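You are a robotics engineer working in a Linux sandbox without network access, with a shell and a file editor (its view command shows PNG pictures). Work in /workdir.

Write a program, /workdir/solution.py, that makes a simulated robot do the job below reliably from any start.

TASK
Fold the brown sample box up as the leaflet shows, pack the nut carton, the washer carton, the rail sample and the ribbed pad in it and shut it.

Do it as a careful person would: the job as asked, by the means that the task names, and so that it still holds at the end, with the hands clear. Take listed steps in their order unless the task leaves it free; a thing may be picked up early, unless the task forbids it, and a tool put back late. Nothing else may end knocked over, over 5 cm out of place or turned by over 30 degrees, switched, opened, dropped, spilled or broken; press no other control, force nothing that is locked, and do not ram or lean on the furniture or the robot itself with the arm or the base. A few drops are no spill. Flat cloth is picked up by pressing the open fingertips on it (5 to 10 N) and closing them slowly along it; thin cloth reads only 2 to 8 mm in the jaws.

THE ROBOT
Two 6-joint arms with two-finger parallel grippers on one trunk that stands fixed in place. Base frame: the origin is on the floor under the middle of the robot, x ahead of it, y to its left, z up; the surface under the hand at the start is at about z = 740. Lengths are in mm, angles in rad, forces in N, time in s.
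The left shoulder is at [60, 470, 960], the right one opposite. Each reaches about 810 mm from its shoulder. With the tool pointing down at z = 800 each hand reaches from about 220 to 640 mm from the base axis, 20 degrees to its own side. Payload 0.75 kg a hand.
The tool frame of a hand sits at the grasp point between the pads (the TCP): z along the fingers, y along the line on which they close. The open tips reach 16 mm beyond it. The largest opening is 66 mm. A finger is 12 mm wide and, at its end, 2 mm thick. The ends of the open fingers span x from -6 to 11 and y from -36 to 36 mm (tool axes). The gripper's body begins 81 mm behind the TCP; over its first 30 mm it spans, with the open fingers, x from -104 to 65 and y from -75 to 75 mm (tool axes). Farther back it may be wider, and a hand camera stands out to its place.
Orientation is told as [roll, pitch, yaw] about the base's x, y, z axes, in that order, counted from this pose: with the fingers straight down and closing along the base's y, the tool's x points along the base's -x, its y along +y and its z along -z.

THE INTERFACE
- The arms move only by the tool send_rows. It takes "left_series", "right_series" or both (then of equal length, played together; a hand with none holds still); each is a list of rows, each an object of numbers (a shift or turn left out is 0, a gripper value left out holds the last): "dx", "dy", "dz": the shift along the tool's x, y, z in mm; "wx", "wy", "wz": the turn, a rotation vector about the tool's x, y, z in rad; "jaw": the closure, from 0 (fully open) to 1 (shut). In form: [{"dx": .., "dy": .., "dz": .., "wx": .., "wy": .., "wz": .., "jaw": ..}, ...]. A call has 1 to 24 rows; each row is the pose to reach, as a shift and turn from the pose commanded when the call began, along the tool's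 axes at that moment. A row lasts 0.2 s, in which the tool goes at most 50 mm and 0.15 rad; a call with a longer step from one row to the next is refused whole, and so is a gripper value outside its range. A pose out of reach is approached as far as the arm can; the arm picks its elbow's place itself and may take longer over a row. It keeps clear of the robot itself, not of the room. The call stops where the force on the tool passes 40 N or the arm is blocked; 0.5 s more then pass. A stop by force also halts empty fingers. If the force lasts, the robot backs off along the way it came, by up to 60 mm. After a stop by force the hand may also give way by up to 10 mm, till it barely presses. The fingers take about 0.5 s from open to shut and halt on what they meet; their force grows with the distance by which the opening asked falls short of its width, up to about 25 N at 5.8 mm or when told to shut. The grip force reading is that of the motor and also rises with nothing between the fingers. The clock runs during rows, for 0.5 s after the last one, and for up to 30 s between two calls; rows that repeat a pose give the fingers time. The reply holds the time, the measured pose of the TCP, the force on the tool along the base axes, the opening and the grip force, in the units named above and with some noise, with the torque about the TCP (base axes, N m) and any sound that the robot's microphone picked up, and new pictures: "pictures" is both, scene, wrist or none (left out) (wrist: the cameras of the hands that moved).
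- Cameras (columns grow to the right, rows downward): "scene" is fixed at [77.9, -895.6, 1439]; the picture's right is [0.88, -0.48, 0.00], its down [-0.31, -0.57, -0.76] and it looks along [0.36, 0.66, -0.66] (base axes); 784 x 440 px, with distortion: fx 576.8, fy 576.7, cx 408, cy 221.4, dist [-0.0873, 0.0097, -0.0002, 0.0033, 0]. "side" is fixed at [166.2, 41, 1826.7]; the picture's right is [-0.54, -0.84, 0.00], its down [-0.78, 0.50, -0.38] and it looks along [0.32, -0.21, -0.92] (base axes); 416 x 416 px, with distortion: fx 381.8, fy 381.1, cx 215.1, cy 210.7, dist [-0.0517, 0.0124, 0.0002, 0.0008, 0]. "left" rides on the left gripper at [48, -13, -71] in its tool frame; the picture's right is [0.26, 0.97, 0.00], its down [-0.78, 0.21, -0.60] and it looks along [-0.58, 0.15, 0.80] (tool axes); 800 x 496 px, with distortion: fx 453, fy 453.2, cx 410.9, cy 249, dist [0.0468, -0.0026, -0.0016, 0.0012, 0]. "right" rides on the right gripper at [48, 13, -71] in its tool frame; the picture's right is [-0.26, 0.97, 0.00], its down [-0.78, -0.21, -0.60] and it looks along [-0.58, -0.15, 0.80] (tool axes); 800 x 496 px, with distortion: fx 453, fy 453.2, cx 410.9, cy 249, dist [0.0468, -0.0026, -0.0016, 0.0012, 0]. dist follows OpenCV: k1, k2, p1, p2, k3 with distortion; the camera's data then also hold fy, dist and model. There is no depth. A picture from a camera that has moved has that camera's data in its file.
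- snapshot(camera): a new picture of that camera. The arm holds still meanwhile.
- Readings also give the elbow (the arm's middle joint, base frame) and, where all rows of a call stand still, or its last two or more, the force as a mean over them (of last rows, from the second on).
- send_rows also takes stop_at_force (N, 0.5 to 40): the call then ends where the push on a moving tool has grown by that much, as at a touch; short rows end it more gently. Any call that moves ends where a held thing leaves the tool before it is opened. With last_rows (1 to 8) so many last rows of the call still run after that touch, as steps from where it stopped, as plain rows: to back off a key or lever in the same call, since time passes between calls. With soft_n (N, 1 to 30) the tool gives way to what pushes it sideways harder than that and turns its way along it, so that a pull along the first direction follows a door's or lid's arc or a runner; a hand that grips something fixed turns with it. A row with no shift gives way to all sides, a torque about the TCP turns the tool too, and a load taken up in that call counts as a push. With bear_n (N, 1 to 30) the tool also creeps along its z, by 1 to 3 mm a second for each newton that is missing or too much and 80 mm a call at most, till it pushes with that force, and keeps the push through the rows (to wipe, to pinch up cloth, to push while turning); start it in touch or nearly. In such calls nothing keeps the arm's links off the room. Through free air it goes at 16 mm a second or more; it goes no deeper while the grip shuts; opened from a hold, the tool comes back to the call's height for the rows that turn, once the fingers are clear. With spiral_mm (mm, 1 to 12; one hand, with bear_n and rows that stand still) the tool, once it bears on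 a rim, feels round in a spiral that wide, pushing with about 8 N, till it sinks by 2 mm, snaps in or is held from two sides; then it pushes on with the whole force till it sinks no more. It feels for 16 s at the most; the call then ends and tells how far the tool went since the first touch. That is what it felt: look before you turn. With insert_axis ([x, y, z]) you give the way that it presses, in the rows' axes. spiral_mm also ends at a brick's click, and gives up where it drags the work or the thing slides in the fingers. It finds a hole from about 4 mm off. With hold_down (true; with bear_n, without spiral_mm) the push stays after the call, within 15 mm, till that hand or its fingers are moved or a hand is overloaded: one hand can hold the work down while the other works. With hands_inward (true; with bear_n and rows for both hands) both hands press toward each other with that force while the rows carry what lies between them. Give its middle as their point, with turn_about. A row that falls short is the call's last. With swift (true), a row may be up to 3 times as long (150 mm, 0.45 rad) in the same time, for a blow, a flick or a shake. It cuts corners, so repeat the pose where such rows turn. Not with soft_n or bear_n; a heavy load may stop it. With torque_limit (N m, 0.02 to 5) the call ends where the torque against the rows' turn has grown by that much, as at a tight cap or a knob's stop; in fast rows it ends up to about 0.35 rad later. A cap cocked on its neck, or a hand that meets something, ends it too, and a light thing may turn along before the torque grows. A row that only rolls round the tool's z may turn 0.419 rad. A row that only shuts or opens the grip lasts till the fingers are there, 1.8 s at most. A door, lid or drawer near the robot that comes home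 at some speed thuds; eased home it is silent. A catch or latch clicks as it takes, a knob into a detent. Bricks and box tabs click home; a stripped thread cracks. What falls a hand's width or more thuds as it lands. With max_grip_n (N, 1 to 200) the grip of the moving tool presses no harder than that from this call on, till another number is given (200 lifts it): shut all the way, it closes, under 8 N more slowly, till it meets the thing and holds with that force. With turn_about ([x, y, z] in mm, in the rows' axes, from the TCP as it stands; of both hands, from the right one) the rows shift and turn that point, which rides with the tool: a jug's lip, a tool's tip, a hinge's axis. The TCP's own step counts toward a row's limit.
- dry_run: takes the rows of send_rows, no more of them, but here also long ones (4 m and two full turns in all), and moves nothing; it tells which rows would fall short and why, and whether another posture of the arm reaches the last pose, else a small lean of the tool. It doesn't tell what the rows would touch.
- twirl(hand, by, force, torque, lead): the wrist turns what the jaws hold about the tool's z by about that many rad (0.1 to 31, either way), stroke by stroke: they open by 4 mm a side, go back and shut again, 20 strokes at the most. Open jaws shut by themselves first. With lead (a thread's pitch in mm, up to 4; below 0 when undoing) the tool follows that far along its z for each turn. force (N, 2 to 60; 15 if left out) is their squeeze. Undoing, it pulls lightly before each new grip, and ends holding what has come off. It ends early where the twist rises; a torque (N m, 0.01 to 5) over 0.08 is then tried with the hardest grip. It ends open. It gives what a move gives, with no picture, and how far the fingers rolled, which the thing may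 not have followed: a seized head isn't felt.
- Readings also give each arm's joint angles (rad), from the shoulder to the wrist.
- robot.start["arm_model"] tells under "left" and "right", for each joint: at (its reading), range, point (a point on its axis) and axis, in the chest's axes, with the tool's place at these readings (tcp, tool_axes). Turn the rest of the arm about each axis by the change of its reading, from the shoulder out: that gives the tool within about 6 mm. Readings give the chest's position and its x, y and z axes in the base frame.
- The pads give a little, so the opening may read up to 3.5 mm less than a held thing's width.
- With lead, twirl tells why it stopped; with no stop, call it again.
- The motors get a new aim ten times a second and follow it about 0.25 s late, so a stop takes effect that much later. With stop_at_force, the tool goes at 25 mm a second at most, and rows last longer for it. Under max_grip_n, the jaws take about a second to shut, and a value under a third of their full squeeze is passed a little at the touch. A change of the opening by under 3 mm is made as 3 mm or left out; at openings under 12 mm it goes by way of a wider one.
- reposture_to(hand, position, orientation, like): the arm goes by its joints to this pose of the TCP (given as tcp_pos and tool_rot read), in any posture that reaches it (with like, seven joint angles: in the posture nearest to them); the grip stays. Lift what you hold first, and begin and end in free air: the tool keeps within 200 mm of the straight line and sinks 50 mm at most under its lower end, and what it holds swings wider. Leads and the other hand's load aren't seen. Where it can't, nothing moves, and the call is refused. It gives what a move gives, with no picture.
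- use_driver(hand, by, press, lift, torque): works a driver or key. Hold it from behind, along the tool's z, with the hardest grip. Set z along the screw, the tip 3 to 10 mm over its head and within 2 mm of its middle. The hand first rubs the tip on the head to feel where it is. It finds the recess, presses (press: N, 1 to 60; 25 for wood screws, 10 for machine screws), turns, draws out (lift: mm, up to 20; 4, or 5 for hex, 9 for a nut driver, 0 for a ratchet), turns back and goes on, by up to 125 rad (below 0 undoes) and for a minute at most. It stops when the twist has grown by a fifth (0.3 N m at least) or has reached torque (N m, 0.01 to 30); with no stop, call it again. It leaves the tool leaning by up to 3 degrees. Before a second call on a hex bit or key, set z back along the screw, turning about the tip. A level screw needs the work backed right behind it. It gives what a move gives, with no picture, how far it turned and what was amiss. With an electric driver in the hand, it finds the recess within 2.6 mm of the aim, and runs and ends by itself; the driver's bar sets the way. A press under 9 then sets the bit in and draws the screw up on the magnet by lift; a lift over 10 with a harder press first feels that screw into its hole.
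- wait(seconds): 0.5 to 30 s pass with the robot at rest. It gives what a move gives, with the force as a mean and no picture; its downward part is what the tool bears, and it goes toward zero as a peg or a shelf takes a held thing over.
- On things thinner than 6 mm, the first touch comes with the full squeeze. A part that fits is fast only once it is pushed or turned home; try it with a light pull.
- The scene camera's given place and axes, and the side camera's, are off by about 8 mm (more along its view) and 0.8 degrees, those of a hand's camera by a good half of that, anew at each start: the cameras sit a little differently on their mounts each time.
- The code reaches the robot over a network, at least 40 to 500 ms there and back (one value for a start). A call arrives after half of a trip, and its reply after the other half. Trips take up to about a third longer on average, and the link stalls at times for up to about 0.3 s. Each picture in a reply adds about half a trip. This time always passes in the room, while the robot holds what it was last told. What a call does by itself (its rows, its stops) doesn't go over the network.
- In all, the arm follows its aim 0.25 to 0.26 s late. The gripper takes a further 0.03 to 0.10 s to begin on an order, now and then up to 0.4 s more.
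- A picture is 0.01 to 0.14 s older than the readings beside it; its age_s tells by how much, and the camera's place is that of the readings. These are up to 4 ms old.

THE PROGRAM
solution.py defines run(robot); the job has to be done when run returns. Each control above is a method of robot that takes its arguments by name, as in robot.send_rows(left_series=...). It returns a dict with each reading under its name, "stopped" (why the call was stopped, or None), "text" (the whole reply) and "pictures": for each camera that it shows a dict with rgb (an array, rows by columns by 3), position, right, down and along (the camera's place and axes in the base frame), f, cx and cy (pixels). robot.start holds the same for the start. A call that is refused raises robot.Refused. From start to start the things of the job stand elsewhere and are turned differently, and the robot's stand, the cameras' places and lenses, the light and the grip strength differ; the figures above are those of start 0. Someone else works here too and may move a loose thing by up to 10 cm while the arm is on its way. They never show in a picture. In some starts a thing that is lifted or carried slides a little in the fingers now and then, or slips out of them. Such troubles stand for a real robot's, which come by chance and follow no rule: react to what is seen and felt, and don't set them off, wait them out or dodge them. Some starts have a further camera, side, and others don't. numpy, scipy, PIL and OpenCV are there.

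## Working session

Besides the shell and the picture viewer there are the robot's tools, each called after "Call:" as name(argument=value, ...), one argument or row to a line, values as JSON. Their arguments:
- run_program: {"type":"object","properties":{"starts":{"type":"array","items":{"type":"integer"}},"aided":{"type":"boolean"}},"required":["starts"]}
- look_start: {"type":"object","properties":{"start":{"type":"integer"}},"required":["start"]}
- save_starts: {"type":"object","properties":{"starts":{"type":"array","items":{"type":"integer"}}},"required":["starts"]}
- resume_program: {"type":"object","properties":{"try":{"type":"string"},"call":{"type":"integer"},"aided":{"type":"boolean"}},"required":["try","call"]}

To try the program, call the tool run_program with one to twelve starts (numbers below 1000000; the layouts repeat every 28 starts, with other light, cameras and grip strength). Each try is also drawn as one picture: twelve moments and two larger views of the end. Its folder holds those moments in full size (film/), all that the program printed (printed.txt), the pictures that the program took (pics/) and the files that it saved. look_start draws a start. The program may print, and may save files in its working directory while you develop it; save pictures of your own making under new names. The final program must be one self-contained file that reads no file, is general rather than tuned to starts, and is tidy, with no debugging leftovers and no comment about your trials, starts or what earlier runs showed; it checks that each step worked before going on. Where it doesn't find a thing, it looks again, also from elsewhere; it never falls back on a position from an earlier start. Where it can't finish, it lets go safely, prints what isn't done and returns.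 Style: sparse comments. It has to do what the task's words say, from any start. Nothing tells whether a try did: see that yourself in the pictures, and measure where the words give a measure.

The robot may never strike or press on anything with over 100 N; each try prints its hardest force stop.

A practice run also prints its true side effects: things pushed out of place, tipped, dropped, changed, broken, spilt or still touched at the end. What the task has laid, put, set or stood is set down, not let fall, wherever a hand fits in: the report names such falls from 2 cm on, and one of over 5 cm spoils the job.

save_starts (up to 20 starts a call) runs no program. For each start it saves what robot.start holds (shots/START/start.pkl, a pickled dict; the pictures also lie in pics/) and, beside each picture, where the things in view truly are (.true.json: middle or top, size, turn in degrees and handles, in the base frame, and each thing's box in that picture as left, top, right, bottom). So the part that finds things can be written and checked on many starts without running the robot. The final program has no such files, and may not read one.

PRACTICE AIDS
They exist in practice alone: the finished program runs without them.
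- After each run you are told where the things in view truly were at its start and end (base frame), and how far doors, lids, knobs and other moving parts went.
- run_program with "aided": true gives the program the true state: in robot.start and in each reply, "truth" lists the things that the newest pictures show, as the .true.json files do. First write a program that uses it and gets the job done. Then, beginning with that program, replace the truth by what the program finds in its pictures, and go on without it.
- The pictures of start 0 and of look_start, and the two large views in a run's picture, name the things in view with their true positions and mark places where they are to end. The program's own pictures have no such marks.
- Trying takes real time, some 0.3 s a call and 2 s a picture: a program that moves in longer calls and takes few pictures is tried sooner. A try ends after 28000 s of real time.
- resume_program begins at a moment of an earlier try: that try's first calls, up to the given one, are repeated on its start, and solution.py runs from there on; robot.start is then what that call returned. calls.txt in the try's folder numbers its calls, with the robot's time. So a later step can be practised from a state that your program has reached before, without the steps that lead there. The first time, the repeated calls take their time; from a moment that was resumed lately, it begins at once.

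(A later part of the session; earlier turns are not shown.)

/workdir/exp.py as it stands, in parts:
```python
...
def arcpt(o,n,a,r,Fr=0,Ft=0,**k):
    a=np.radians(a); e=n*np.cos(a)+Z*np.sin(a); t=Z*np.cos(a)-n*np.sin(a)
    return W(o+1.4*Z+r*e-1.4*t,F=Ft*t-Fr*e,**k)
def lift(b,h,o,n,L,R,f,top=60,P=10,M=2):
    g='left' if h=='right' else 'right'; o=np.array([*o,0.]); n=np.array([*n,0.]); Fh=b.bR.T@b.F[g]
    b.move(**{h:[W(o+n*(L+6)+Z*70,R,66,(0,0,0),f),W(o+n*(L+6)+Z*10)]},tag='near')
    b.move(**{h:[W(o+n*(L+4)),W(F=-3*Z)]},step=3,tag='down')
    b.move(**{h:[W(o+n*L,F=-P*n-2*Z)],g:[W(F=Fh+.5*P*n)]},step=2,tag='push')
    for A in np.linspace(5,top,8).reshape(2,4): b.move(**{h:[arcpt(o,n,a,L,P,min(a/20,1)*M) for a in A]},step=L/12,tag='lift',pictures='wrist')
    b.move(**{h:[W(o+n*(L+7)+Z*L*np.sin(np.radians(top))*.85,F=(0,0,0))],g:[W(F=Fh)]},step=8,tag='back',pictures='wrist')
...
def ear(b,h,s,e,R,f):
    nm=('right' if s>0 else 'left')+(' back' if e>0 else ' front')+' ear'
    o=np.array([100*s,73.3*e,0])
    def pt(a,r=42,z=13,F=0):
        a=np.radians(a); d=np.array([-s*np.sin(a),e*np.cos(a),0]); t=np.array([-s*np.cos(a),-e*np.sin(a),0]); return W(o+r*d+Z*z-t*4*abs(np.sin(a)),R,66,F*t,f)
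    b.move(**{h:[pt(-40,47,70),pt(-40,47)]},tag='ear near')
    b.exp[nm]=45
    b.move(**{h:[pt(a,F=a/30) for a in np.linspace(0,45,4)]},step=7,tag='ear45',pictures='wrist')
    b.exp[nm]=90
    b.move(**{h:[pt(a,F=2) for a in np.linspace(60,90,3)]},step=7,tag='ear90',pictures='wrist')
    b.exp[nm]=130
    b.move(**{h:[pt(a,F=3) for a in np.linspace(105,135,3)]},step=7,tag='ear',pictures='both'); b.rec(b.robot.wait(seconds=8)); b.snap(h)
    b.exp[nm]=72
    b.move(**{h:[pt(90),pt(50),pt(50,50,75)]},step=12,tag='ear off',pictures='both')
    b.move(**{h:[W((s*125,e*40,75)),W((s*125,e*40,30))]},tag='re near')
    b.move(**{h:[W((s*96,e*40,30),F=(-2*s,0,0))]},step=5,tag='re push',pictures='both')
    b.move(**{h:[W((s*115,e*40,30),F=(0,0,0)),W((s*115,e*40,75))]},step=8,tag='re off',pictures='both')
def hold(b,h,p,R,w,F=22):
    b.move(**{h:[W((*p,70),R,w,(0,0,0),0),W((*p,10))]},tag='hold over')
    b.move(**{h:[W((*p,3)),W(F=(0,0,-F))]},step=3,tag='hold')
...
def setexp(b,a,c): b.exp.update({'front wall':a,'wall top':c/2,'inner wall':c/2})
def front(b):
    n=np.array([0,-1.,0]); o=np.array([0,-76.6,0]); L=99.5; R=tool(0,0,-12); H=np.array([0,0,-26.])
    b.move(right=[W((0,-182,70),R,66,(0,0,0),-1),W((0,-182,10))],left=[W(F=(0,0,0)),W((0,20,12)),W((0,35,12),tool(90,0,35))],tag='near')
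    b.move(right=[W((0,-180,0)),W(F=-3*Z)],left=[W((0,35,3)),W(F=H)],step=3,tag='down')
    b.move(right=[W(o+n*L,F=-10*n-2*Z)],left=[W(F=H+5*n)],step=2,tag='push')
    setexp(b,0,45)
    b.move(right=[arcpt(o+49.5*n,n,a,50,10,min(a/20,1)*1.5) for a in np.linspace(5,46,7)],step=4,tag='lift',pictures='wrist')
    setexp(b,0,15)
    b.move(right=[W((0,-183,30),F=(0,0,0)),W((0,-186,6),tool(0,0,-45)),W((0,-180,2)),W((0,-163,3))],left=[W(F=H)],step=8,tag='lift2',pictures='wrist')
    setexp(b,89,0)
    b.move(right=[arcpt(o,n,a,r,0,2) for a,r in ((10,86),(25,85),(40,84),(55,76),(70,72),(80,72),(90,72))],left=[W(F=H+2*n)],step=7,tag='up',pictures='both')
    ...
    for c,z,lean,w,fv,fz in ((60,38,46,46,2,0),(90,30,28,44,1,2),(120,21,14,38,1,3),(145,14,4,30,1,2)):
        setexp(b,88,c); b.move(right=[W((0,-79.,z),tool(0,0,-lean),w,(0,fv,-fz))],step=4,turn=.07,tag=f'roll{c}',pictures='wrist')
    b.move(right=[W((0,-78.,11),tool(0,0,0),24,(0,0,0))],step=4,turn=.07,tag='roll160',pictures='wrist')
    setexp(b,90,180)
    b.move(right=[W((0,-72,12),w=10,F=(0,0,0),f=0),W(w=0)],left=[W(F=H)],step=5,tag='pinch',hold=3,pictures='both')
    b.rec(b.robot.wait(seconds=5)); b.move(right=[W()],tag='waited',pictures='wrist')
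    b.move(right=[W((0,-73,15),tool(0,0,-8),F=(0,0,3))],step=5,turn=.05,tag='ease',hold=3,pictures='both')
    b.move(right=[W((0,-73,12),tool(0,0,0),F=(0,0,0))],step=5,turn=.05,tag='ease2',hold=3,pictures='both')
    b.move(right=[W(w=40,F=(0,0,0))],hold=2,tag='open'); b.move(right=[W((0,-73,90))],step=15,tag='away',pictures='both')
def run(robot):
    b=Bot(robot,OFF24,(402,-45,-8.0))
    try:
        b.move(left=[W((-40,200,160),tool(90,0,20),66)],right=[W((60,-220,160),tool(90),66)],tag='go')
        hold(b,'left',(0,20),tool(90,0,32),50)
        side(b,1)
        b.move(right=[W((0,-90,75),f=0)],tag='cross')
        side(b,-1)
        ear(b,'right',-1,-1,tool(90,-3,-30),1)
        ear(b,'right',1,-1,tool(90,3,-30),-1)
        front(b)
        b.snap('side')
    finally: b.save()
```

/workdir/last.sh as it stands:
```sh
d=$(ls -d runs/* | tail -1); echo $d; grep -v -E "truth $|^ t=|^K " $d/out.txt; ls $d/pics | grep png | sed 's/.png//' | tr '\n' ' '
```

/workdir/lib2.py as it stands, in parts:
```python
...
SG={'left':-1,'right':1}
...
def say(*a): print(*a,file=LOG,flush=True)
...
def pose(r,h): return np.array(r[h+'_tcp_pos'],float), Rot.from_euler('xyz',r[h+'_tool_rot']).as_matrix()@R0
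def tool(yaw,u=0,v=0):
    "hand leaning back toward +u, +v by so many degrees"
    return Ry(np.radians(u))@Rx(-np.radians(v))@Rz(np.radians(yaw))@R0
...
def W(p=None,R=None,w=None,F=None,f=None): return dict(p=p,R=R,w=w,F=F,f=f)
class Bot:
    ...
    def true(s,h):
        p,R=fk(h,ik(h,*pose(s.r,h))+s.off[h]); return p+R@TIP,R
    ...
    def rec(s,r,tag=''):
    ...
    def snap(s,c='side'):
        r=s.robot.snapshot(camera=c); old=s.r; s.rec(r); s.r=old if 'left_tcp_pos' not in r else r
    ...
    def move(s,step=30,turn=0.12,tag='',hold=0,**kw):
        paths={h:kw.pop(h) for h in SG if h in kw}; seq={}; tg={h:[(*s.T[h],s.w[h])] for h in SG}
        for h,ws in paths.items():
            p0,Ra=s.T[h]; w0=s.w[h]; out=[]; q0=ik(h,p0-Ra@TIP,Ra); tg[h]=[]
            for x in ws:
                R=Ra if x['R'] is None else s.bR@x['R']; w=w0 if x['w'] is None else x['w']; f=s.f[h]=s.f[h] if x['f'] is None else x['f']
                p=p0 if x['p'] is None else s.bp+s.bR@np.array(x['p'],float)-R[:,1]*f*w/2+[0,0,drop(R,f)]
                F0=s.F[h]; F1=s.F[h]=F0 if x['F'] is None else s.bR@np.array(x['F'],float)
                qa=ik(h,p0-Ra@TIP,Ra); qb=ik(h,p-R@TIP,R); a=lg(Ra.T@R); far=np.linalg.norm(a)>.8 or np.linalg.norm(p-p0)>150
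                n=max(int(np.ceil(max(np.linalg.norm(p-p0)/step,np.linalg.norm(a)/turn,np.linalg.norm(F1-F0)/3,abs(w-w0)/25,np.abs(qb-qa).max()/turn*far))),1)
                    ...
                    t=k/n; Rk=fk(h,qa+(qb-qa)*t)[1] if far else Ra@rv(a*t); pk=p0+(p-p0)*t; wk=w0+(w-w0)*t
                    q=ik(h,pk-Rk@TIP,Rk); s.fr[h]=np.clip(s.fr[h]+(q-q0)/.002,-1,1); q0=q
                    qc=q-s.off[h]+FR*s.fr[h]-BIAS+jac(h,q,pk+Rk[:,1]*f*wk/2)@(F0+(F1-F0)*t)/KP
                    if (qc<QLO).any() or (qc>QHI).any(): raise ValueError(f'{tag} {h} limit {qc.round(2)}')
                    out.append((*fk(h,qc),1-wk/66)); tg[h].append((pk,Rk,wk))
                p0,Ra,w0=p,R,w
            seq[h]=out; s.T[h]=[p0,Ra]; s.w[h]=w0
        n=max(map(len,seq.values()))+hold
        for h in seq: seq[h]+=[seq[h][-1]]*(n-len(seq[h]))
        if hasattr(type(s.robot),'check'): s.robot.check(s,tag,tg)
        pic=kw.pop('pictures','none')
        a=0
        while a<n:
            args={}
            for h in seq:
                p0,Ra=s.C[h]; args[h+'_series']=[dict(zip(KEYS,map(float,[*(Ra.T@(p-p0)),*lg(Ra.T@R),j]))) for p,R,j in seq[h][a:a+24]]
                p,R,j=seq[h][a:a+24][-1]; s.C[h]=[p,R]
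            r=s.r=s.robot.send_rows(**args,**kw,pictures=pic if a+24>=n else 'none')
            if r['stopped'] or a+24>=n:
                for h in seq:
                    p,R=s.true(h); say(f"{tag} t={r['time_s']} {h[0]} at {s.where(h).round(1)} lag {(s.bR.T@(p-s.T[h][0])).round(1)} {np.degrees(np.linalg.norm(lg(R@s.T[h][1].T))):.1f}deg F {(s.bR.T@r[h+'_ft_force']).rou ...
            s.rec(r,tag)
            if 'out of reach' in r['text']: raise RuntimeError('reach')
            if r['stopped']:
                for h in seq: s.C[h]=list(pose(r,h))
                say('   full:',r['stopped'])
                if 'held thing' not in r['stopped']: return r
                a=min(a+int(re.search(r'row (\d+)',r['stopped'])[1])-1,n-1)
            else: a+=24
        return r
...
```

Call:
run_program(
  starts=[24],
  aided=true,
)

```text
start 24: the program ran to its end; ended at 256 s after 76 calls; force stops 0; side effects: sb box is still touched; picture: runs/035_start24/film.png
truly, at the start (base frame, mm): brown sample box middle [402.0, -45.0, 741.0], turned -8.0 degrees; nut carton middle [432.0, 356.0, 749.0], turned 172.0 degrees; brown sample box inside top [402.0, -43.0, 743.0], turned -8.0 degrees; washer carton middle [293.0, 285.0, 749.0], turned -59.0 degrees; rail sample middle [441.0, -330.0, 750.0], turned -111.0 degrees; ribbed pad middle [659.0, -319.0, 749.0], turned 154.0 degrees; brown sample box left front ear middle [268.0, -130.0, 741.0], turned to -0.0 degrees (shut 90.0, open 0.0); brown sample box front wall middle [388.0, -145.0, 741.0], turned to -0.0 degrees (shut 90.0, open 0.0); brown sample box wall top middle [384.0, -172.0, 741.0], turned to -0.0 degrees (shut 90.0, open 0.0); brown sample box inner wall middle [381.0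, -198.0, 741.0], turned to 0.0 degrees (shut 90.0, open 0.0); brown sample box left side middle [282.0, -28.0, 741.0], turned to 0.0 degrees (shut 90.0, open 0.0); brown sample box left back ear middle [296.0, 71.0, 741.0], turned to 0.0 degrees (shut 90.0, open 0.0); brown sample box right front ear middle [507.0, -162.0, 741.0], turned to -0.0 degrees (shut 90.0, open 0.0); brown sample box left lid wing middle [319.0, 168.0, 741.0], turned to 0.0 degrees (shut 90.0, open 0.0); brown sample box right side middle [521.0, -61.0, 741.0], turned to 0.0 degrees (shut 90.0, open 0.0); brown sample box back wall middle [415.0, 55.0, 741.0], turned to -0.0 degrees (shut 90.0, open 0.0)
truly, at the end (base frame, mm): brown sample box middle [403.0, -44.0, 741.0], turned -9.0 degrees; nut carton middle [432.0, 356.0, 749.0], turned 172.0 degrees; brown sample box inside top [404.0, -42.0, 743.0], turned -9.0 degrees; washer carton middle [293.0, 285.0, 749.0], turned -59.0 degrees; rail sample middle [441.0, -330.0, 750.0], turned -111.0 degrees; ribbed pad middle [659.0, -319.0, 749.0], turned 154.0 degrees; brown sample box back wall middle [418.0, 56.0, 741.0], turned to -0.0 degrees (shut 90.0, open 0.0); brown sample box wall top middle [392.0, -116.0, 790.0], turned to 80.3 degrees (shut 90.0, open 0.0); brown sample box inner wall middle [393.0, -113.0, 767.0], turned to 98.7 degrees (shut 90.0, open 0.0); brown sample box front wall middle [392.0, -120.0, 766.0], turned to 89.5 degrees (shut 90.0, open 0.0); brown sample box right side middle [499.0, -58.0, 766.0], turned to 90.0 degrees (shut 90.0, open 0.0); brown sample box right back ear middle [519.0, 40.0, 765.0], turned to -10.8 degrees (shut 90.0, open 0.0); brown sample box left side middle [308.0, -29.0,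 766.0], turned to 90.1 degrees (shut 90.0, open 0.0); brown sample box left back ear middle [317.0, 70.0, 765.0], turned to -13.0 degrees (shut 90.0, open 0.0); brown sample box lid middle [433.0, 151.0, 742.0], turned to 0.0 degrees (shut 90.0, open 0.0); brown sample box right lid wing middle [542.0, 137.0, 742.0], turned to 0.0 degrees (shut 90.0, open 0.0)
truly, parts that move: brown sample box left front ear turns from 90 (shut) to 0 (open) degrees: -0 at the start, -27.9 to 154.1 on the way, 89.6 at the end; brown sample box front wall turns from 90 (shut) to 0 (open) degrees: -0 at the start, -0.1 to 90.7 on the way, 89.5 at the end; brown sample box wall top turns from 90 (shut) to 0 (open) degrees: -0 at the start, -0 to 98.7 on the way, 80.3 at the end; brown sample box inner wall turns from 90 (shut) to 0 (open) degrees: 0 at the start, 0 to 109.5 on the way, 98.7 at the end; brown sample box left side turns from 90 (shut) to 0 (open) degrees: 0 at the start, 0 to 146.7 on the way, 90.1 at the end; brown sample box left back ear turns from 90 (shut) to 0 (open) degrees: 0 at the start, -27.9 to 0.1 on the way, -13 at the end; brown sample box right front ear turns from 90 (shut) to 0 (open) degrees: -0 at the start, -24.3 to 145.9 on the way, 89.6 at the end; brown sample box left lid wing turns from 90 (shut) to 0 (open) degrees: 0 at the start, 0 to 0 on the way, 0 at the end
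```

```bash
cd /workdir; sh last.sh | sed -n '/^crease2 t=/,$p' | grep -v "^000"
```

```text
crease2 t=209.5 l at [ 0.7 35.9  1.5] lag [ 0.7  0.9 -1.6] 2.0deg F [ 4. -3. 25.] w 48.8
crease2 t=209.5 r at [ -6.5 -50.9  46.6] lag [-6.8  1.7 -2.6] 1.2deg F [-6. -5. 10.] w 65.2
      truth wall top=93, left front ear=94, right front ear=94, left side=90, right side=90
crease3 t=212.0 r at [ -4.8 -52.4  37.3] lag [-5.  -0.3 -2.9] 0.8deg F [-8. -4. 11.] w 64.8
      truth inner wall=34, wall top=99, right front ear=93
      truth left front ear=90, right front ear=90
off t=223.0 r at [  -2.5 -111.2   24.1] lag [-2.4  0.7 -0.3] 0.3deg F [-5. -5.  4.] w 66.0
      truth inner wall=18, wall top=58, front wall=50, left front ear=89, right front ear=86, left side=88, right side=87
up90 t=225.8 l at [ 0.7 36.   1.5] lag [ 0.7  1.  -1.6] 2.0deg F [ 4. -1. 27.] w 48.8
up90 t=225.8 r at [ -2. -78.  42.] lag [-1.7  2.   0.9] 0.6deg F [-5. -9.  5.] w 66.0
      truth front wall=89, right front ear=91
roll60 t=227.7 r at [ -0.6 -77.8  38.1] lag [-0.4  1.1  0.3] 0.6deg F [-5. -7.  4.] w 46.2
      truth left front ear=92
roll90 t=229.6 r at [ -0.2 -78.2  30.6] lag [0.2 0.4 0.6] 0.9deg F [-5. -7.  4.] w 43.4
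      truth box [403.0, -44.0, 741.0] -8.0 tilt 0, wall top=74, inner wall=20, right front ear=92
roll120 t=231.3 r at [  0.3 -76.9  22. ] lag [0.4 1.5 1. ] 0.6deg F [-5. -6.  6.] w 36.8
      truth wall top=96, inner wall=28, front wall=91, left side=90, right side=90
roll145 t=233.2 r at [  1.3 -76.8  16.6] lag [1.3 2.  2.8] 0.8deg F [1. 1. 3.] w 29.6
   STOP stopped in row 3 (right hand): the held thing left the tool; the commanded pose is now the
      truth inner wall=47, wall top=98
   full: stopped in row 3 (right hand): the held thing left the tool; the commanded pose is now the measured one
roll145 t=234.3 r at [  1.2 -76.9  16.6] lag [1.2 1.9 2.8] 0.7deg F [-4. -6.  7.] w 29.6
      truth right front ear=92
roll160 t=236.2 r at [  1.4 -76.6  15.3] lag [1.4 1.4 4.5] 0.6deg F [1. 1. 2.] w 24.0
   STOP stopped in row 2 (right hand): the held thing left the tool; the commanded pose is now the
      truth inner wall=58, right front ear=90, left front ear=91
   full: stopped in row 2 (right hand): the held thing left the tool; the commanded pose is now the measured one
roll160 t=237.3 r at [  1.4 -76.6  15.3] lag [1.4 1.4 4.4] 0.6deg F [ -8. -11.   7.] w 24.0
pinch t=239.5 l at [ 1.2 36.3  2.5] lag [ 1.2  1.3 -0.6] 1.6deg F [ 5. -6.  0.] w 49.2
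pinch t=239.5 r at [  1.1 -67.8  17. ] lag [1.1 4.2 5.1] 1.2deg F [ 6. 11. -4.] w 19.4
      truth box [403.0, -45.0, 742.0] -8.0 tilt 0, inner wall=73, front wall=89, wall top=89, right front ear=90, left front ear=90
      truth box [404.0, -45.0, 742.0] -8.0 tilt 1, inner wall=89, wall top=79
waited t=246.6 r at [  1.7 -69.   18. ] lag [1.7 3.  6.1] 1.2deg F [ 4.  7. -3.] w 15.6
      truth inner wall=90, wall top=78
ease t=249.2 r at [ -0.  -72.7  16.4] lag [-0.   0.3  1.4] 0.4deg F [ 7. 10. -8.] w 9.4
      truth box [403.0, -45.0, 742.0] -8.0 tilt 1, inner wall=110, front wall=90, wall top=71
ease2 t=251.4 r at [  0.6 -71.5  15.9] lag [0.6 1.5 4. ] 0.6deg F [ -7. -10.   8.] w 8.4
   ! heard: click, click
      truth box [403.0, -44.0, 742.0] -9.0 tilt 0, inner wall=100, wall top=80
open t=253.6 r at [  0.1 -73.2  11.6] lag [ 0.1 -0.2 -0.4] 0.4deg F [-6. -8.  2.] w 40.2
      truth inner wall=99
away t=255.5 r at [ -0.3 -73.1  90.3] lag [-0.3 -0.1  0.3] 0.4deg F [ 1.  1. -6.] w 40.2
      truth box [403.0, -44.0, 741.0] -9.0 tilt 0
```

```bash
cd /workdir; python3 - <<'E'
s=open('lib2.py').read()
s=s.replace("        paths={h:kw.pop(h) for h in SG if h in kw};","        paths={h:kw.pop(h) for h in SG if h in kw}; quiet=[h for h in SG if h not in paths and s.F[h].any()]; paths.update({h:[W()] for h in quiet});")
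s=s.replace("                for h in seq: s.C[h]=list(pose(r,h))\n                say('   full:',r['stopped'])\n","                for h in SG: s.C[h]=list(pose(r,h))\n")
s=s.replace("                for h in seq:\n                    p,R=s.true(h); say","                for h in seq:\n                    if h in quiet: continue\n                    p,R=s.true(h); say")
open('lib2.py','w').write(s)
s=open('exp.py').read()
s=s.replace('''    b.move(**{h:[W((s*125,e*40,75))''','''    if e>0: return
    b.move(**{h:[W((s*125,e*40,75))''')
s=s.replace('''    b.move(right=[W(w=40,F=(0,0,0))],hold=2,tag='open'); b.move(right=[W((0,-73,90))],step=15,tag='away',pictures='both')
''','''    b.move(right=[W(w=30,F=(0,0,0))],hold=2,tag='open'); b.move(right=[W((0,-73,65)),W((0,-73,65),tool(90,0,-10),20),W((0,-73,54))],step=15,tag='away',pictures='both')
    b.move(right=[W((0,-73,50),F=(0,0,-22))],step=3,tag='seat',pictures='both',hold=10)
    b.move(right=[W((0,-73,65),F=(0,0,0))],step=10,tag='unseat',pictures='both')
    b.move(right=[W((0,-73,65),tool(0,0,0),30),W((0,-73,30)),W(w=0)],step=10,tag='grip',hold=3)
    b.move(right=[W(F=(0,0,-14))],left=[W(F=(0,0,0)),W((0,35,75)),W((0,100,75),w=66)],tag='grip2',pictures='both')
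def back(b):
    ear(b,'left',1,1,tool(90,3,30),-1)
    ear(b,'left',-1,1,tool(90,-3,30),1)
    n=np.array([0,1.,0])
    lift(b,'left',(0,267.6),(0,1),39.3,tool(0,0,12),1,top=42,P=10,M=1.5)
    b.exp['lid flap']=15
    b.move(left=[W((0,317,8),tool(0,0,45)),W((0,311,2)),W((0,296,3))],step=8,tag='under',pictures='wrist')
    o=np.array([0,76.6,0]); b.exp['back wall']=45
    b.move(left=[arcpt(o,n,a,r,0,1) for a,r in ((8,218),(16,216),(26,214),(36,212),(46,205))],step=10,tag='raise',pictures='both')
    b.exp['back wall']=90
    b.move(left=[arcpt(o,n,a,r,0,1.5) for a,r in ((56,170),(66,130),(76,100),(84,80),(91,70))],step=10,tag='raise2',pictures='both')
    b.rec(b.robot.wait(seconds=20)); b.snap('side'); b.exp['back wall']=50
    b.move(left=[arcpt(o,n,a,r) for a,r in ((80,90),(65,130),(50,180),(35,260))],step=15,tag='release',pictures='both')
''')
s=s.replace("        front(b)\n","        front(b)\n        back(b)\n")
open('exp.py','w').write(s)
E
cat lib2.py exp.py > solution.py; python3 fake.py 24 | sed -n '/^open/,$p'
```

```text
open LR:stalk/rail=22 l:low mount=25
away r:finger+/wall top=3 r:finger-/wall top=3 l:low mount=25
seat r:finger+/wall top=-0 r:finger-/wall top=-0 r:finger+/front wall=1 r:finger-/front wall=1 r:finger+/inner wall=2 r:finger-/inner wall=2 l:low mount=25
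unseat l:low mount=25
grip r:finger-/front wall=-4 r:finger+/inner wall=-3 r:finger-/wall top=-2 r:finger+/wall top=-2 r:finger-/inner wall=2 r:finger+/front wall=2 l:low mount=25
grip2 l:low mount=25
ear45 l:finger-/right back ear=-1
ear90 l:finger-/right back ear=-1
ear l:finger-/right back ear=-2
ear45 l:finger+/left back ear=-1
ear90 l:finger+/left back ear=-1
ear l:finger+/left back ear=-2
down l:finger+/lid flap=4
push l:finger+/lid flap=0
under l:finger+/lid flap=-2
raise l:finger+/lid flap=-0
raise2 l:rail/lid flap=-2 l:rail/lid=-2 l:finger+/lid=-1 l:finger-/lid=-1 l:finger-/lid flap=-0
release l:rail/lid=-11 l:rail/lid flap=-11
```

```bash
cd /workdir; python3 - <<'E'
s=open('exp.py').read()
s=s.replace("((56,170),(66,130),(76,100),(84,80),(91,70))","((56,205),(66,205),(76,205),(84,205),(93,205))").replace("((80,90),(65,130),(50,180),(35,260))","((80,205),(65,205),(50,210),(45,260))")
open('exp.py','w').write(s)
E
cat lib2.py exp.py > solution.py; python3 fake.py 24 | tail -3
```

```text
under l:finger+/lid flap=-2
raise l:finger+/lid flap=-0
raise2 l:finger+/lid flap=-1
```

Call:
run_program(
  starts=[24],
  aided=true,
)

```text
start 24: the program ran to its end; ended at 379 s after 106 calls; force stops 0; side effects: sb box front is still touched; sb box inner is still touched; picture: runs/036_start24/film.png
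truly, at the start (base frame, mm): brown sample box middle [402.0, -45.0, 741.0], turned -8.0 degrees; nut carton middle [432.0, 356.0, 749.0], turned 172.0 degrees; brown sample box inside top [402.0, -43.0, 743.0], turned -8.0 degrees; washer carton middle [293.0, 285.0, 749.0], turned -59.0 degrees; rail sample middle [441.0, -330.0, 750.0], turned -111.0 degrees; ribbed pad middle [659.0, -319.0, 749.0], turned 154.0 degrees; brown sample box left front ear middle [268.0, -130.0, 741.0], turned to -0.0 degrees (shut 90.0, open 0.0); brown sample box front wall middle [388.0, -145.0, 741.0], turned to -0.0 degrees (shut 90.0, open 0.0); brown sample box wall top middle [384.0, -172.0, 741.0], turned to -0.0 degrees (shut 90.0, open 0.0); brown sample box inner wall middle [381.0, -198.0, 741.0], turned to 0.0 degrees (shut 90.0, open 0.0); brown sample box left side middle [282.0, -28.0, 741.0], turned to 0.0 degrees (shut 90.0, open 0.0); brown sample box left back ear middle [296.0, 71.0, 741.0], turned to 0.0 degrees (shut 90.0, open 0.0); brown sample box right front ear middle [507.0, -162.0, 741.0], turned to -0.0 degrees (shut 90.0, open 0.0); brown sample box left lid wing middle [319.0, 168.0, 741.0], turned to 0.0 degrees (shut 90.0, open 0.0); brown sample box right side middle [521.0, -61.0, 741.0], turned to 0.0 degrees (shut 90.0, open 0.0); brown sample box back wall middle [415.0, 55.0, 741.0], turned to -0.0 degrees (shut 90.0, open 0.0)
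truly, at the end (base frame, mm): brown sample box middle [404.0, -46.0, 742.0], turned -8.0 degrees; nut carton middle [432.0, 356.0, 749.0], turned 172.0 degrees; brown sample box inside top [404.0, -45.0, 743.0], turned -8.0 degrees; washer carton middle [293.0, 285.0, 749.0], turned -59.0 degrees; rail sample middle [441.0, -330.0, 750.0], turned -111.0 degrees; ribbed pad middle [659.0, -319.0, 749.0], turned 154.0 degrees; brown sample box wall top middle [393.0, -119.0, 790.0], turned to 81.6 degrees (shut 90.0, open 0.0); brown sample box inner wall middle [394.0, -116.0, 767.0], turned to 98.9 degrees (shut 90.0, open 0.0); brown sample box front wall middle [393.0, -122.0, 766.0], turned to 89.8 degrees (shut 90.0, open 0.0); brown sample box right front ear middle [460.0, -129.0, 766.0], turned to 89.6 degrees (shut 90.0, open 0.0); brown sample box right side middle [500.0, -60.0, 766.0], turned to 89.9 degrees (shut 90.0, open 0.0); brown sample box left side middle [308.0, -32.0, 766.0], turned to 89.4 degrees (shut 90.0, open 0.0); brown sample box left back ear middle [345.0, 32.0, 766.0], turned to 100.1 degrees (shut 90.0, open 0.0); brown sample box right back ear middle [483.0, 14.0, 766.0], turned to 93.8 degrees (shut 90.0, open 0.0); brown sample box back wall middle [419.0, 53.0, 742.0], turned to -0.1 degrees (shut 90.0, open 0.0); brown sample box lid flap middle [446.0, 238.0, 742.0], turned to -0.0 degrees (shut 90.0, open 0.0)
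truly, parts that move: brown sample box left front ear turns from 90 (shut) to 0 (open) degrees: -0 at the start, -27.9 to 154.8 on the way, 89.6 at the end; brown sample box front wall turns from 90 (shut) to 0 (open) degrees: -0 at the start, -0 to 90.7 on the way, 89.8 at the end; brown sample box wall top turns from 90 (shut) to 0 (open) degrees: -0 at the start, -0 to 98.3 on the way, 81.6 at the end; brown sample box inner wall turns from 90 (shut) to 0 (open) degrees: 0 at the start, 0 to 110.3 on the way, 98.9 at the end; brown sample box left side turns from 90 (shut) to 0 (open) degrees: 0 at the start, 0 to 146.6 on the way, 89.4 at the end; brown sample box left back ear turns from 90 (shut) to 0 (open) degrees: 0 at the start, -27.9 to 167.7 on the way, 100.1 at the end; brown sample box right front ear turns from 90 (shut) to 0 (open) degrees: -0 at the start, -24.6 to 143.7 on the way, 89.6 at the end; brown sample box left lid wing turns from 90 (shut) to 0 (open) degrees: 0 at the start, 0 to 0 on the way, 0 at the end
```

```bash
cd /workdir; sh last.sh | sed -n '/^roll145 t=/,$p' | grep -v -E "^000|^ear(45|90| near)"
```

```text
roll145 t=237.3 r at [  1.6 -76.8  17. ] lag [1.7 2.  3.1] 0.5deg F [3. 3. 4.] w 29.6
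   STOP stopped in row 3 (right hand): the held thing left the tool; the commanded pose is now the
      truth inner wall=47, wall top=98, left front ear=92
roll145 t=238.6 r at [  1.8 -76.8  16.7] lag [1.9 2.  2.9] 0.7deg F [3. 2. 8.] w 29.6
      truth right front ear=91
roll160 t=240.3 r at [  1.9 -76.6  16.3] lag [2.  1.  5.5] 1.1deg F [4. 5. 5.] w 23.2
   STOP stopped in row 2 (right hand): the held thing left the tool; the commanded pose is now the
      truth inner wall=58, right front ear=90, left front ear=91
roll160 t=241.6 r at [  2.  -76.5  16.2] lag [2.  1.1 5.5] 1.0deg F [ -6. -10.   9.] w 23.2
pinch t=243.8 l at [ 0.  35.2  1.7] lag [ 0.   0.2 -1.3] 2.1deg F [-6.  2. 25.] w 48.8
pinch t=243.8 r at [  2.1 -67.3  17. ] lag [2.1 4.7 5.1] 1.6deg F [ 8. 12. -4.] w 19.2
      truth box [404.0, -44.0, 741.0] -8.0 tilt 0, inner wall=72, front wall=89, wall top=90, left front ear=90
      truth inner wall=80, wall top=85
waited t=250.9 r at [  1.9 -68.3  17.2] lag [1.9 3.7 5.3] 1.5deg F [ 6.  9. -4.] w 17.6
      truth inner wall=81
ease t=253.1 r at [  1.7 -71.6  17.7] lag [1.7 1.4 2.8] 1.2deg F [ 11.  12. -11.] w 10.0
      truth inner wall=110, front wall=90, wall top=69
ease2 t=255.4 r at [  0.6 -72.9  17.3] lag [0.6 0.1 5.4] 0.7deg F [ -9. -13.  11.] w 8.4
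   ! heard: click, click
      truth box [403.0, -45.0, 741.0] -8.0 tilt 0, inner wall=100, wall top=80
open t=258.0 r at [  0.  -73.6  11.4] lag [ 0.  -0.6 -0.6] 0.3deg F [-4. -6.  2.] w 30.4
      truth inner wall=99
away t=262.8 r at [ -0.6 -74.2  53.1] lag [-0.6 -1.2 -0.9] 0.1deg F [-0. -0.  4.] w 21.4
seat t=267.5 r at [ -1.1 -74.4  50.2] lag [-1.1 -1.4  0.3] 0.3deg F [-3. -2. 25.] w 21.4
      truth box [404.0, -45.0, 741.0] -8.0 tilt 0
unseat t=270.2 r at [  0.8 -73.7  67. ] lag [ 0.8 -0.7  2.1] 0.6deg F [ 4.  3. -5.] w 21.4
grip t=276.6 r at [ -0.  -72.9  29.2] lag [-0.   0.1 -0.7] 0.4deg F [1. 1. 7.] w 8.4
      truth box [403.0, -45.0, 741.0] -8.0 tilt 0
grip2 t=280.4 l at [ 1.1 99.8 75.7] lag [ 1.1 -0.2  0.7] 0.5deg F [11. -7. -5.] w 66.0
grip2 t=280.4 r at [ -0.1 -72.9  29.3] lag [-0.1  0.1 -0.7] 0.3deg F [-4. -6. 18.] w 8.4
      truth box [403.0, -45.0, 742.0] -8.0 tilt 0, right back ear=56
      truth right back ear=105
ear t=290.1 l at [68.9 43.2 14.9] lag [ 0.6 -2.2  1.7] 0.9deg F [-12.   9.   3.] w 66.0
      truth box [404.0, -45.0, 742.0] -8.0 tilt 0, right back ear=156
      truth right back ear=158
ear off t=302.8 l at [ 62.6 107.3  75.6] lag [-1.  -0.4  0.4] 0.5deg F [12. -7. -6.] w 66.0
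      truth box [404.0, -45.0, 741.0] -8.0 tilt 0, right back ear=94
      truth left back ear=45
      truth box [404.0, -45.0, 742.0] -8.0 tilt 0, left back ear=102
ear t=312.7 l at [-72.1  42.3  14.7] lag [-3.9 -3.4  1.7] 0.2deg F [-5.  8.  5.] w 65.8
      truth left back ear=168
ear off t=325.4 l at [-64.6 107.9  76.3] lag [-0.9  0.1  1.5] 0.5deg F [ 1. -1. -7.] w 66.0
      truth box [404.0, -45.0, 741.0] -8.0 tilt 0, left back ear=100
near t=329.7 l at [  0.1 312.1  10.4] lag [ 0.3 -0.7  0.7] 0.6deg F [2. 0. 4.] w 66.0
down t=331.4 l at [ -1.3 310.4   0.2] lag [-1.  -0.4  0.4] 0.6deg F [-6.  2. 10.] w 66.0
push t=333.2 l at [ -0.8 307.7   0.2] lag [0.4 1.  1. ] 2.5deg F [-11.  19.   9.] w 66.0
push t=333.2 r at [  0.2 -72.8  29. ] lag [ 0.2  0.2 -0.9] 0.5deg F [ 4. -1. 19.] w 8.4
lift t=335.6 l at [  0.7 306.7  13. ] lag [ 1.9  2.1 -0.1] 2.7deg F [ 3. 14. -6.] w 66.0
      truth box [404.0, -46.0, 741.0] -8.0 tilt 0, lid=3
lift t=338.2 l at [  0.7 305.7  23.1] lag [ 2.   8.1 -2.6] 2.7deg F [ 2. 14. -6.] w 66.0
      truth lid=6
back t=340.0 l at [ -0.3 311.   24.4] lag [-0.3 -2.8  2.6] 1.0deg F [10. -3. -7.] w 66.0
back t=340.0 r at [ -0.1 -73.9  28.7] lag [-0.1 -0.9 -1.2] 0.5deg F [-2. -4. 17.] w 8.4
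      truth box [404.0, -46.0, 742.0] -8.0 tilt 0, wall top=81, lid=0
under t=342.8 l at [  1.5 306.5   2.4] lag [ 2.2 10.6 -0.4] 1.5deg F [-6.  7.  6.] w 66.0
raise t=347.6 l at [ -2.4 217.9 150.9] lag [-2.5 -1.8  3.3] 0.8deg F [ 2. -1. -6.] w 66.0
raise2 t=352.6 l at [ -5.2  63.8 205.9] lag [-5.3 -3.4 -0.2] 0.5deg F [-10.   6.  -1.] w 66.0
release t=378.0 l at [ -1.1 261.9 185.7] lag [-1.2  0.6  1.7] 0.7deg F [11. -1. -3.] w 66.0
```

```bash
cd /workdir; python3 - <<'E'
s=open('exp.py').read()
a=s.index("    b.move(right=[W(w=30,F=(0,0,0))],hold=2"); z=s.index('def run(robot):')
s=s[:a]+'''    b.move(right=[W(F=(0,0,-10))],left=[W(F=(0,0,0)),W((0,35,75)),W((0,100,75),w=66)],tag='grip2',pictures='both')
def wing(b,s):
    n=np.array([s,0,0.]); R=tool(-90,3*s,22); o=np.array([92*s,185,0]); nm=('right' if s>0 else 'left')+' lid wing'
    lift(b,'left',o[:2],n[:2],39.6,R,s)
    o=np.array([92*s,218,0]); b.exp[nm]=28
    b.move(left=[W(o+n*u+Z*z) for u,z in ((46,26),(46,7),(38,7),(31,13),(19,23))],step=6,tag='under')
    b.exp[nm]=150
    b.move(left=[arcpt(o,n,a,29,0,3) for a in np.linspace(65,155,7)],step=5,tag='over',pictures='both'); b.rec(b.robot.wait(seconds=8)); b.snap('left')
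    b.exp[nm]=93
    b.move(left=[arcpt(o,n,a,29) for a in np.linspace(140,80,4)]+[W(o+n*12+Z*65)],step=10,tag='off',pictures='both')
def back(b):
    ear(b,'left',1,1,tool(90,3,30),-1)
    ear(b,'left',-1,1,tool(90,-3,30),1)
    b.move(right=[W(w=30,F=(0,0,0))],hold=2,tag='open')
    b.move(right=[W((0,-73,90)),W((0,0,130),tool(-90,0,-20),50)],left=[W((-60,200,130),tool(0,0,20)),W((0,230,100),tool(-90,0,22),f=0)],tag='swap')
    b.move(right=[W((0,155,90),tool(-90,0,-35))],tag='swap2')
    hold(b,'right',(0,155),tool(-90,0,-35),50,24)
    wing(b,1); wing(b,-1)
    n=np.array([0,1.,0]); o=np.array([0,267.6,0])
    b.move(left=[W((0,280,80),tool(0,0,12))],tag='to flap')
    lift(b,'left',o[:2],n[:2],39.3,tool(0,0,8),1)
    b.exp['lid flap']=28
    b.move(left=[W(o+n*46+Z*26,tool(0,0,22),30)]+[W(o+n*u+Z*z) for u,z in ((46,7),(36,7),(29,13),(19,23))],step=6,tag='under')
    b.exp['lid flap']=155
    b.move(left=[arcpt(o,n,a,29,0,4) for a in np.linspace(65,160,7)],step=5,tag='over',pictures='both'); b.rec(b.robot.wait(seconds=8)); b.snap('left')
    b.exp['lid flap']=95
    b.move(left=[arcpt(o,n,a,29) for a in np.linspace(140,80,4)]+[W((0,285,20),tool(0,0,30),66)],step=10,tag='off',pictures='both')
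    b.move(right=[W(F=(0,0,0)),W((0,155,90)),W((0,10,90),tool(-90,0,-15))],tag='swap3')
    hold(b,'right',(0,0),tool(-90,0,-15),50,24)
    o=np.array([0,76.6,0])
    b.move(left=[W((0,276,0)),W(F=(0,0,-2))],step=4,tag='down')
    b.move(left=[W((0,269,0),F=(0,-8,-1))],right=[W(F=(0,4,-24))],step=3,tag='push',pictures='wrist')
    b.exp['back wall']=20
    b.move(left=[arcpt(o,n,a,192,p,1,R=tool(0,0,30+a*.6)) for a,p in ((2,8),(6,8),(12,7),(18,5),(24,3))],step=7,tag='raise',pictures='both')
    b.exp['back wall']=88
    b.move(left=[arcpt(o,n,a,r,0,1) for a,r in ((32,184),(42,176),(54,172),(66,172),(78,172),(88,172))],right=[W(F=(0,0,-24))],step=10,tag='raise2',pictures='both')
    b.rec(b.robot.wait(seconds=20)); b.snap('side'); b.exp['back wall']=50
    b.move(left=[arcpt(o,n,a,172) for a in (78,65,52,40)],step=15,tag='release',pictures='both')
def shut(b):
    n=np.array([0,1.,0]); o=np.array([0,76.6,0]); o2=o+48*Z
    b.move(right=[W(F=(0,0,0)),W((0,0,80)),W((0,-76,80),tool(-90,0,-35),50),W((0,-76,56))],tag='front hold')
    b.move(right=[W((0,-75,50),F=(0,0,-18))],step=3,tag='front hold2')
    b.exp['back wall']=90
    b.move(left=[arcpt(o,n,a,172,0,1) for a in (52,66,78,90)],step=12,tag='shut0',pictures='both')
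    b.exp['lid']=40
    b.move(left=[arcpt(o2,n,a,124,0,1.5) for a in (100,110,120,130)],step=10,tag='shut1',pictures='both')
    b.exp['lid']=60
    b.move(left=[arcpt(o2,n,a,124,0,1.5,R=tool(0,0,40),w=30) for a in (140,150)],step=8,tag='shut2',pictures='both')
    b.move(right=[W(F=(0,0,0)),W((0,-85,65)),W((0,-180,100))],tag='leave')
    b.exp['lid']=75
    b.move(left=[arcpt(o2,n,a,124,0,1.5) for a in (158,166)],step=5,tag='shut3',pictures='both')
    b.exp['lid']=90
    b.move(left=[arcpt(o2,n,a,124,0,3) for a in (173,180)],step=5,tag='shut4',pictures='both')
    b.move(left=[arcpt(o2,n,181,124,0,10)],step=5,tag='shut5',pictures='both'); b.rec(b.robot.wait(seconds=20))
    b.move(left=[W(F=(0,0,0)),W((0,-40,110)),W((0,100,200))],step=10,tag='done',pictures='both')
'''+s[z:]
s=s.replace("        back(b)\n","        back(b)\n        shut(b)\n")
s=s.replace("np.linspace(105,135,3)]","np.linspace(105,135 if e<0 else 128,3)]")
open('exp.py','w').write(s)
E
cat lib2.py exp.py > solution.py; python3 fake.py 24 | sed -n '/^grip2/,$p'
```

```text
grip2 LR:stalk/rail=22 l:low mount=25
ear45 l:finger-/right back ear=-1
ear90 l:finger-/right back ear=-1
ear l:finger-/right back ear=-1
ear45 l:finger+/left back ear=-1
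ear90 l:finger+/left back ear=-1
ear l:finger+/left back ear=-1
hold over r:rail/left back ear=6 r:rail/right back ear=6
hold r:finger+/lid=0 r:finger-/lid=0 r:rail/left back ear=2 r:rail/right back ear=2 r:finger+/right back ear=3 r:finger-/left back ear=3 r:low mount=25
near r:rail/left back ear=2 r:rail/right back ear=2 LR:rail/stalk=19 r:low mount=25
down l:finger-/lid=0 r:rail/left back ear=2 r:rail/right back ear=2 l:finger+/right lid wing=4 LR:rail/stalk=18 r:low mount=25
push l:finger+/right lid wing=-0 l:finger-/lid=0 r:rail/left back ear=2 r:rail/right back ear=2 LR:rail/stalk=21 r:low mount=25
lift r:rail/left back ear=2 r:rail/right back ear=2 LR:rail/stalk=18 LR:finger-/stalk=22 r:low mount=25
lift r:rail/left back ear=2 r:rail/right back ear=2 LR:rail/stalk=19 LR:finger-/stalk=20 r:low mount=25
back r:rail/left back ear=2 r:rail/right back ear=2 LR:finger-/stalk=20 r:low mount=25
under r:rail/left back ear=2 r:rail/right back ear=2 r:low mount=25
over l:finger+/right lid wing=-1 r:rail/left back ear=2 r:rail/right back ear=2 LR:mount/stalk=21 r:low mount=25
off r:rail/left back ear=2 r:rail/right back ear=2 r:low mount=25
near r:rail/left back ear=2 r:rail/right back ear=2 r:low mount=25
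down l:finger+/lid=0 r:rail/left back ear=2 r:rail/right back ear=2 l:finger-/left lid wing=4 r:low mount=25
push l:finger-/left lid wing=-0 l:finger+/lid=0 r:rail/left back ear=2 r:rail/right back ear=2 r:low mount=25
lift r:rail/left back ear=2 r:rail/right back ear=2 r:low mount=25
lift r:rail/left back ear=2 r:rail/right back ear=2 r:low mount=25
back r:rail/left back ear=2 r:rail/right back ear=2 r:low mount=25
under r:rail/left back ear=2 r:rail/right back ear=2 r:low mount=25
over l:finger-/left lid wing=-1 r:rail/left back ear=2 r:rail/right back ear=2 LR:mount/stalk=22 r:low mount=25
off r:rail/left back ear=2 r:rail/right back ear=2 r:low mount=25
to flap r:rail/left back ear=2 r:rail/right back ear=2 r:low mount=25
near r:rail/left back ear=2 r:rail/right back ear=2 r:low mount=25
down r:rail/left back ear=2 r:rail/right back ear=2 l:finger+/lid flap=4 r:low mount=25
push l:finger+/lid flap=0 r:rail/left back ear=2 r:rail/right back ear=2 r:low mount=25
lift r:rail/left back ear=2 r:rail/right back ear=2 r:low mount=25
lift r:rail/left back ear=2 r:rail/right back ear=2 r:low mount=25
back r:rail/left back ear=2 r:rail/right back ear=2 r:low mount=25
under r:rail/left back ear=2 r:rail/right back ear=2 r:low mount=25
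over l:finger+/lid flap=-1 r:rail/left back ear=2 r:rail/right back ear=2 r:low mount=25
off r:rail/left back ear=2 r:rail/right back ear=2 r:low mount=25
swap3 r:rail/left back ear=2 r:rail/right back ear=2 r:low mount=25
push l:finger+/lid flap=1 l:finger+/lid=1
raise l:finger+/lid flap=1 l:rail/lid flap=11
raise2 l:finger+/lid=-0
release l:finger-/lid flap=-2
front hold2 r:finger-/wall top=0 r:finger+/wall top=0 r:finger+/front wall=1 r:finger-/front wall=1 r:finger+/inner wall=4 r:finger-/inner wall=4
shut0 l:finger+/lid=-0
shut1 l:finger+/lid=1
shut2 l:finger+/lid=0 LR:finger-/stalk=17
leave LR:finger-/stalk=17
shut3 l:finger+/lid=-1
shut4 l:finger+/lid=-0
shut5 l:finger+/lid=-1
```

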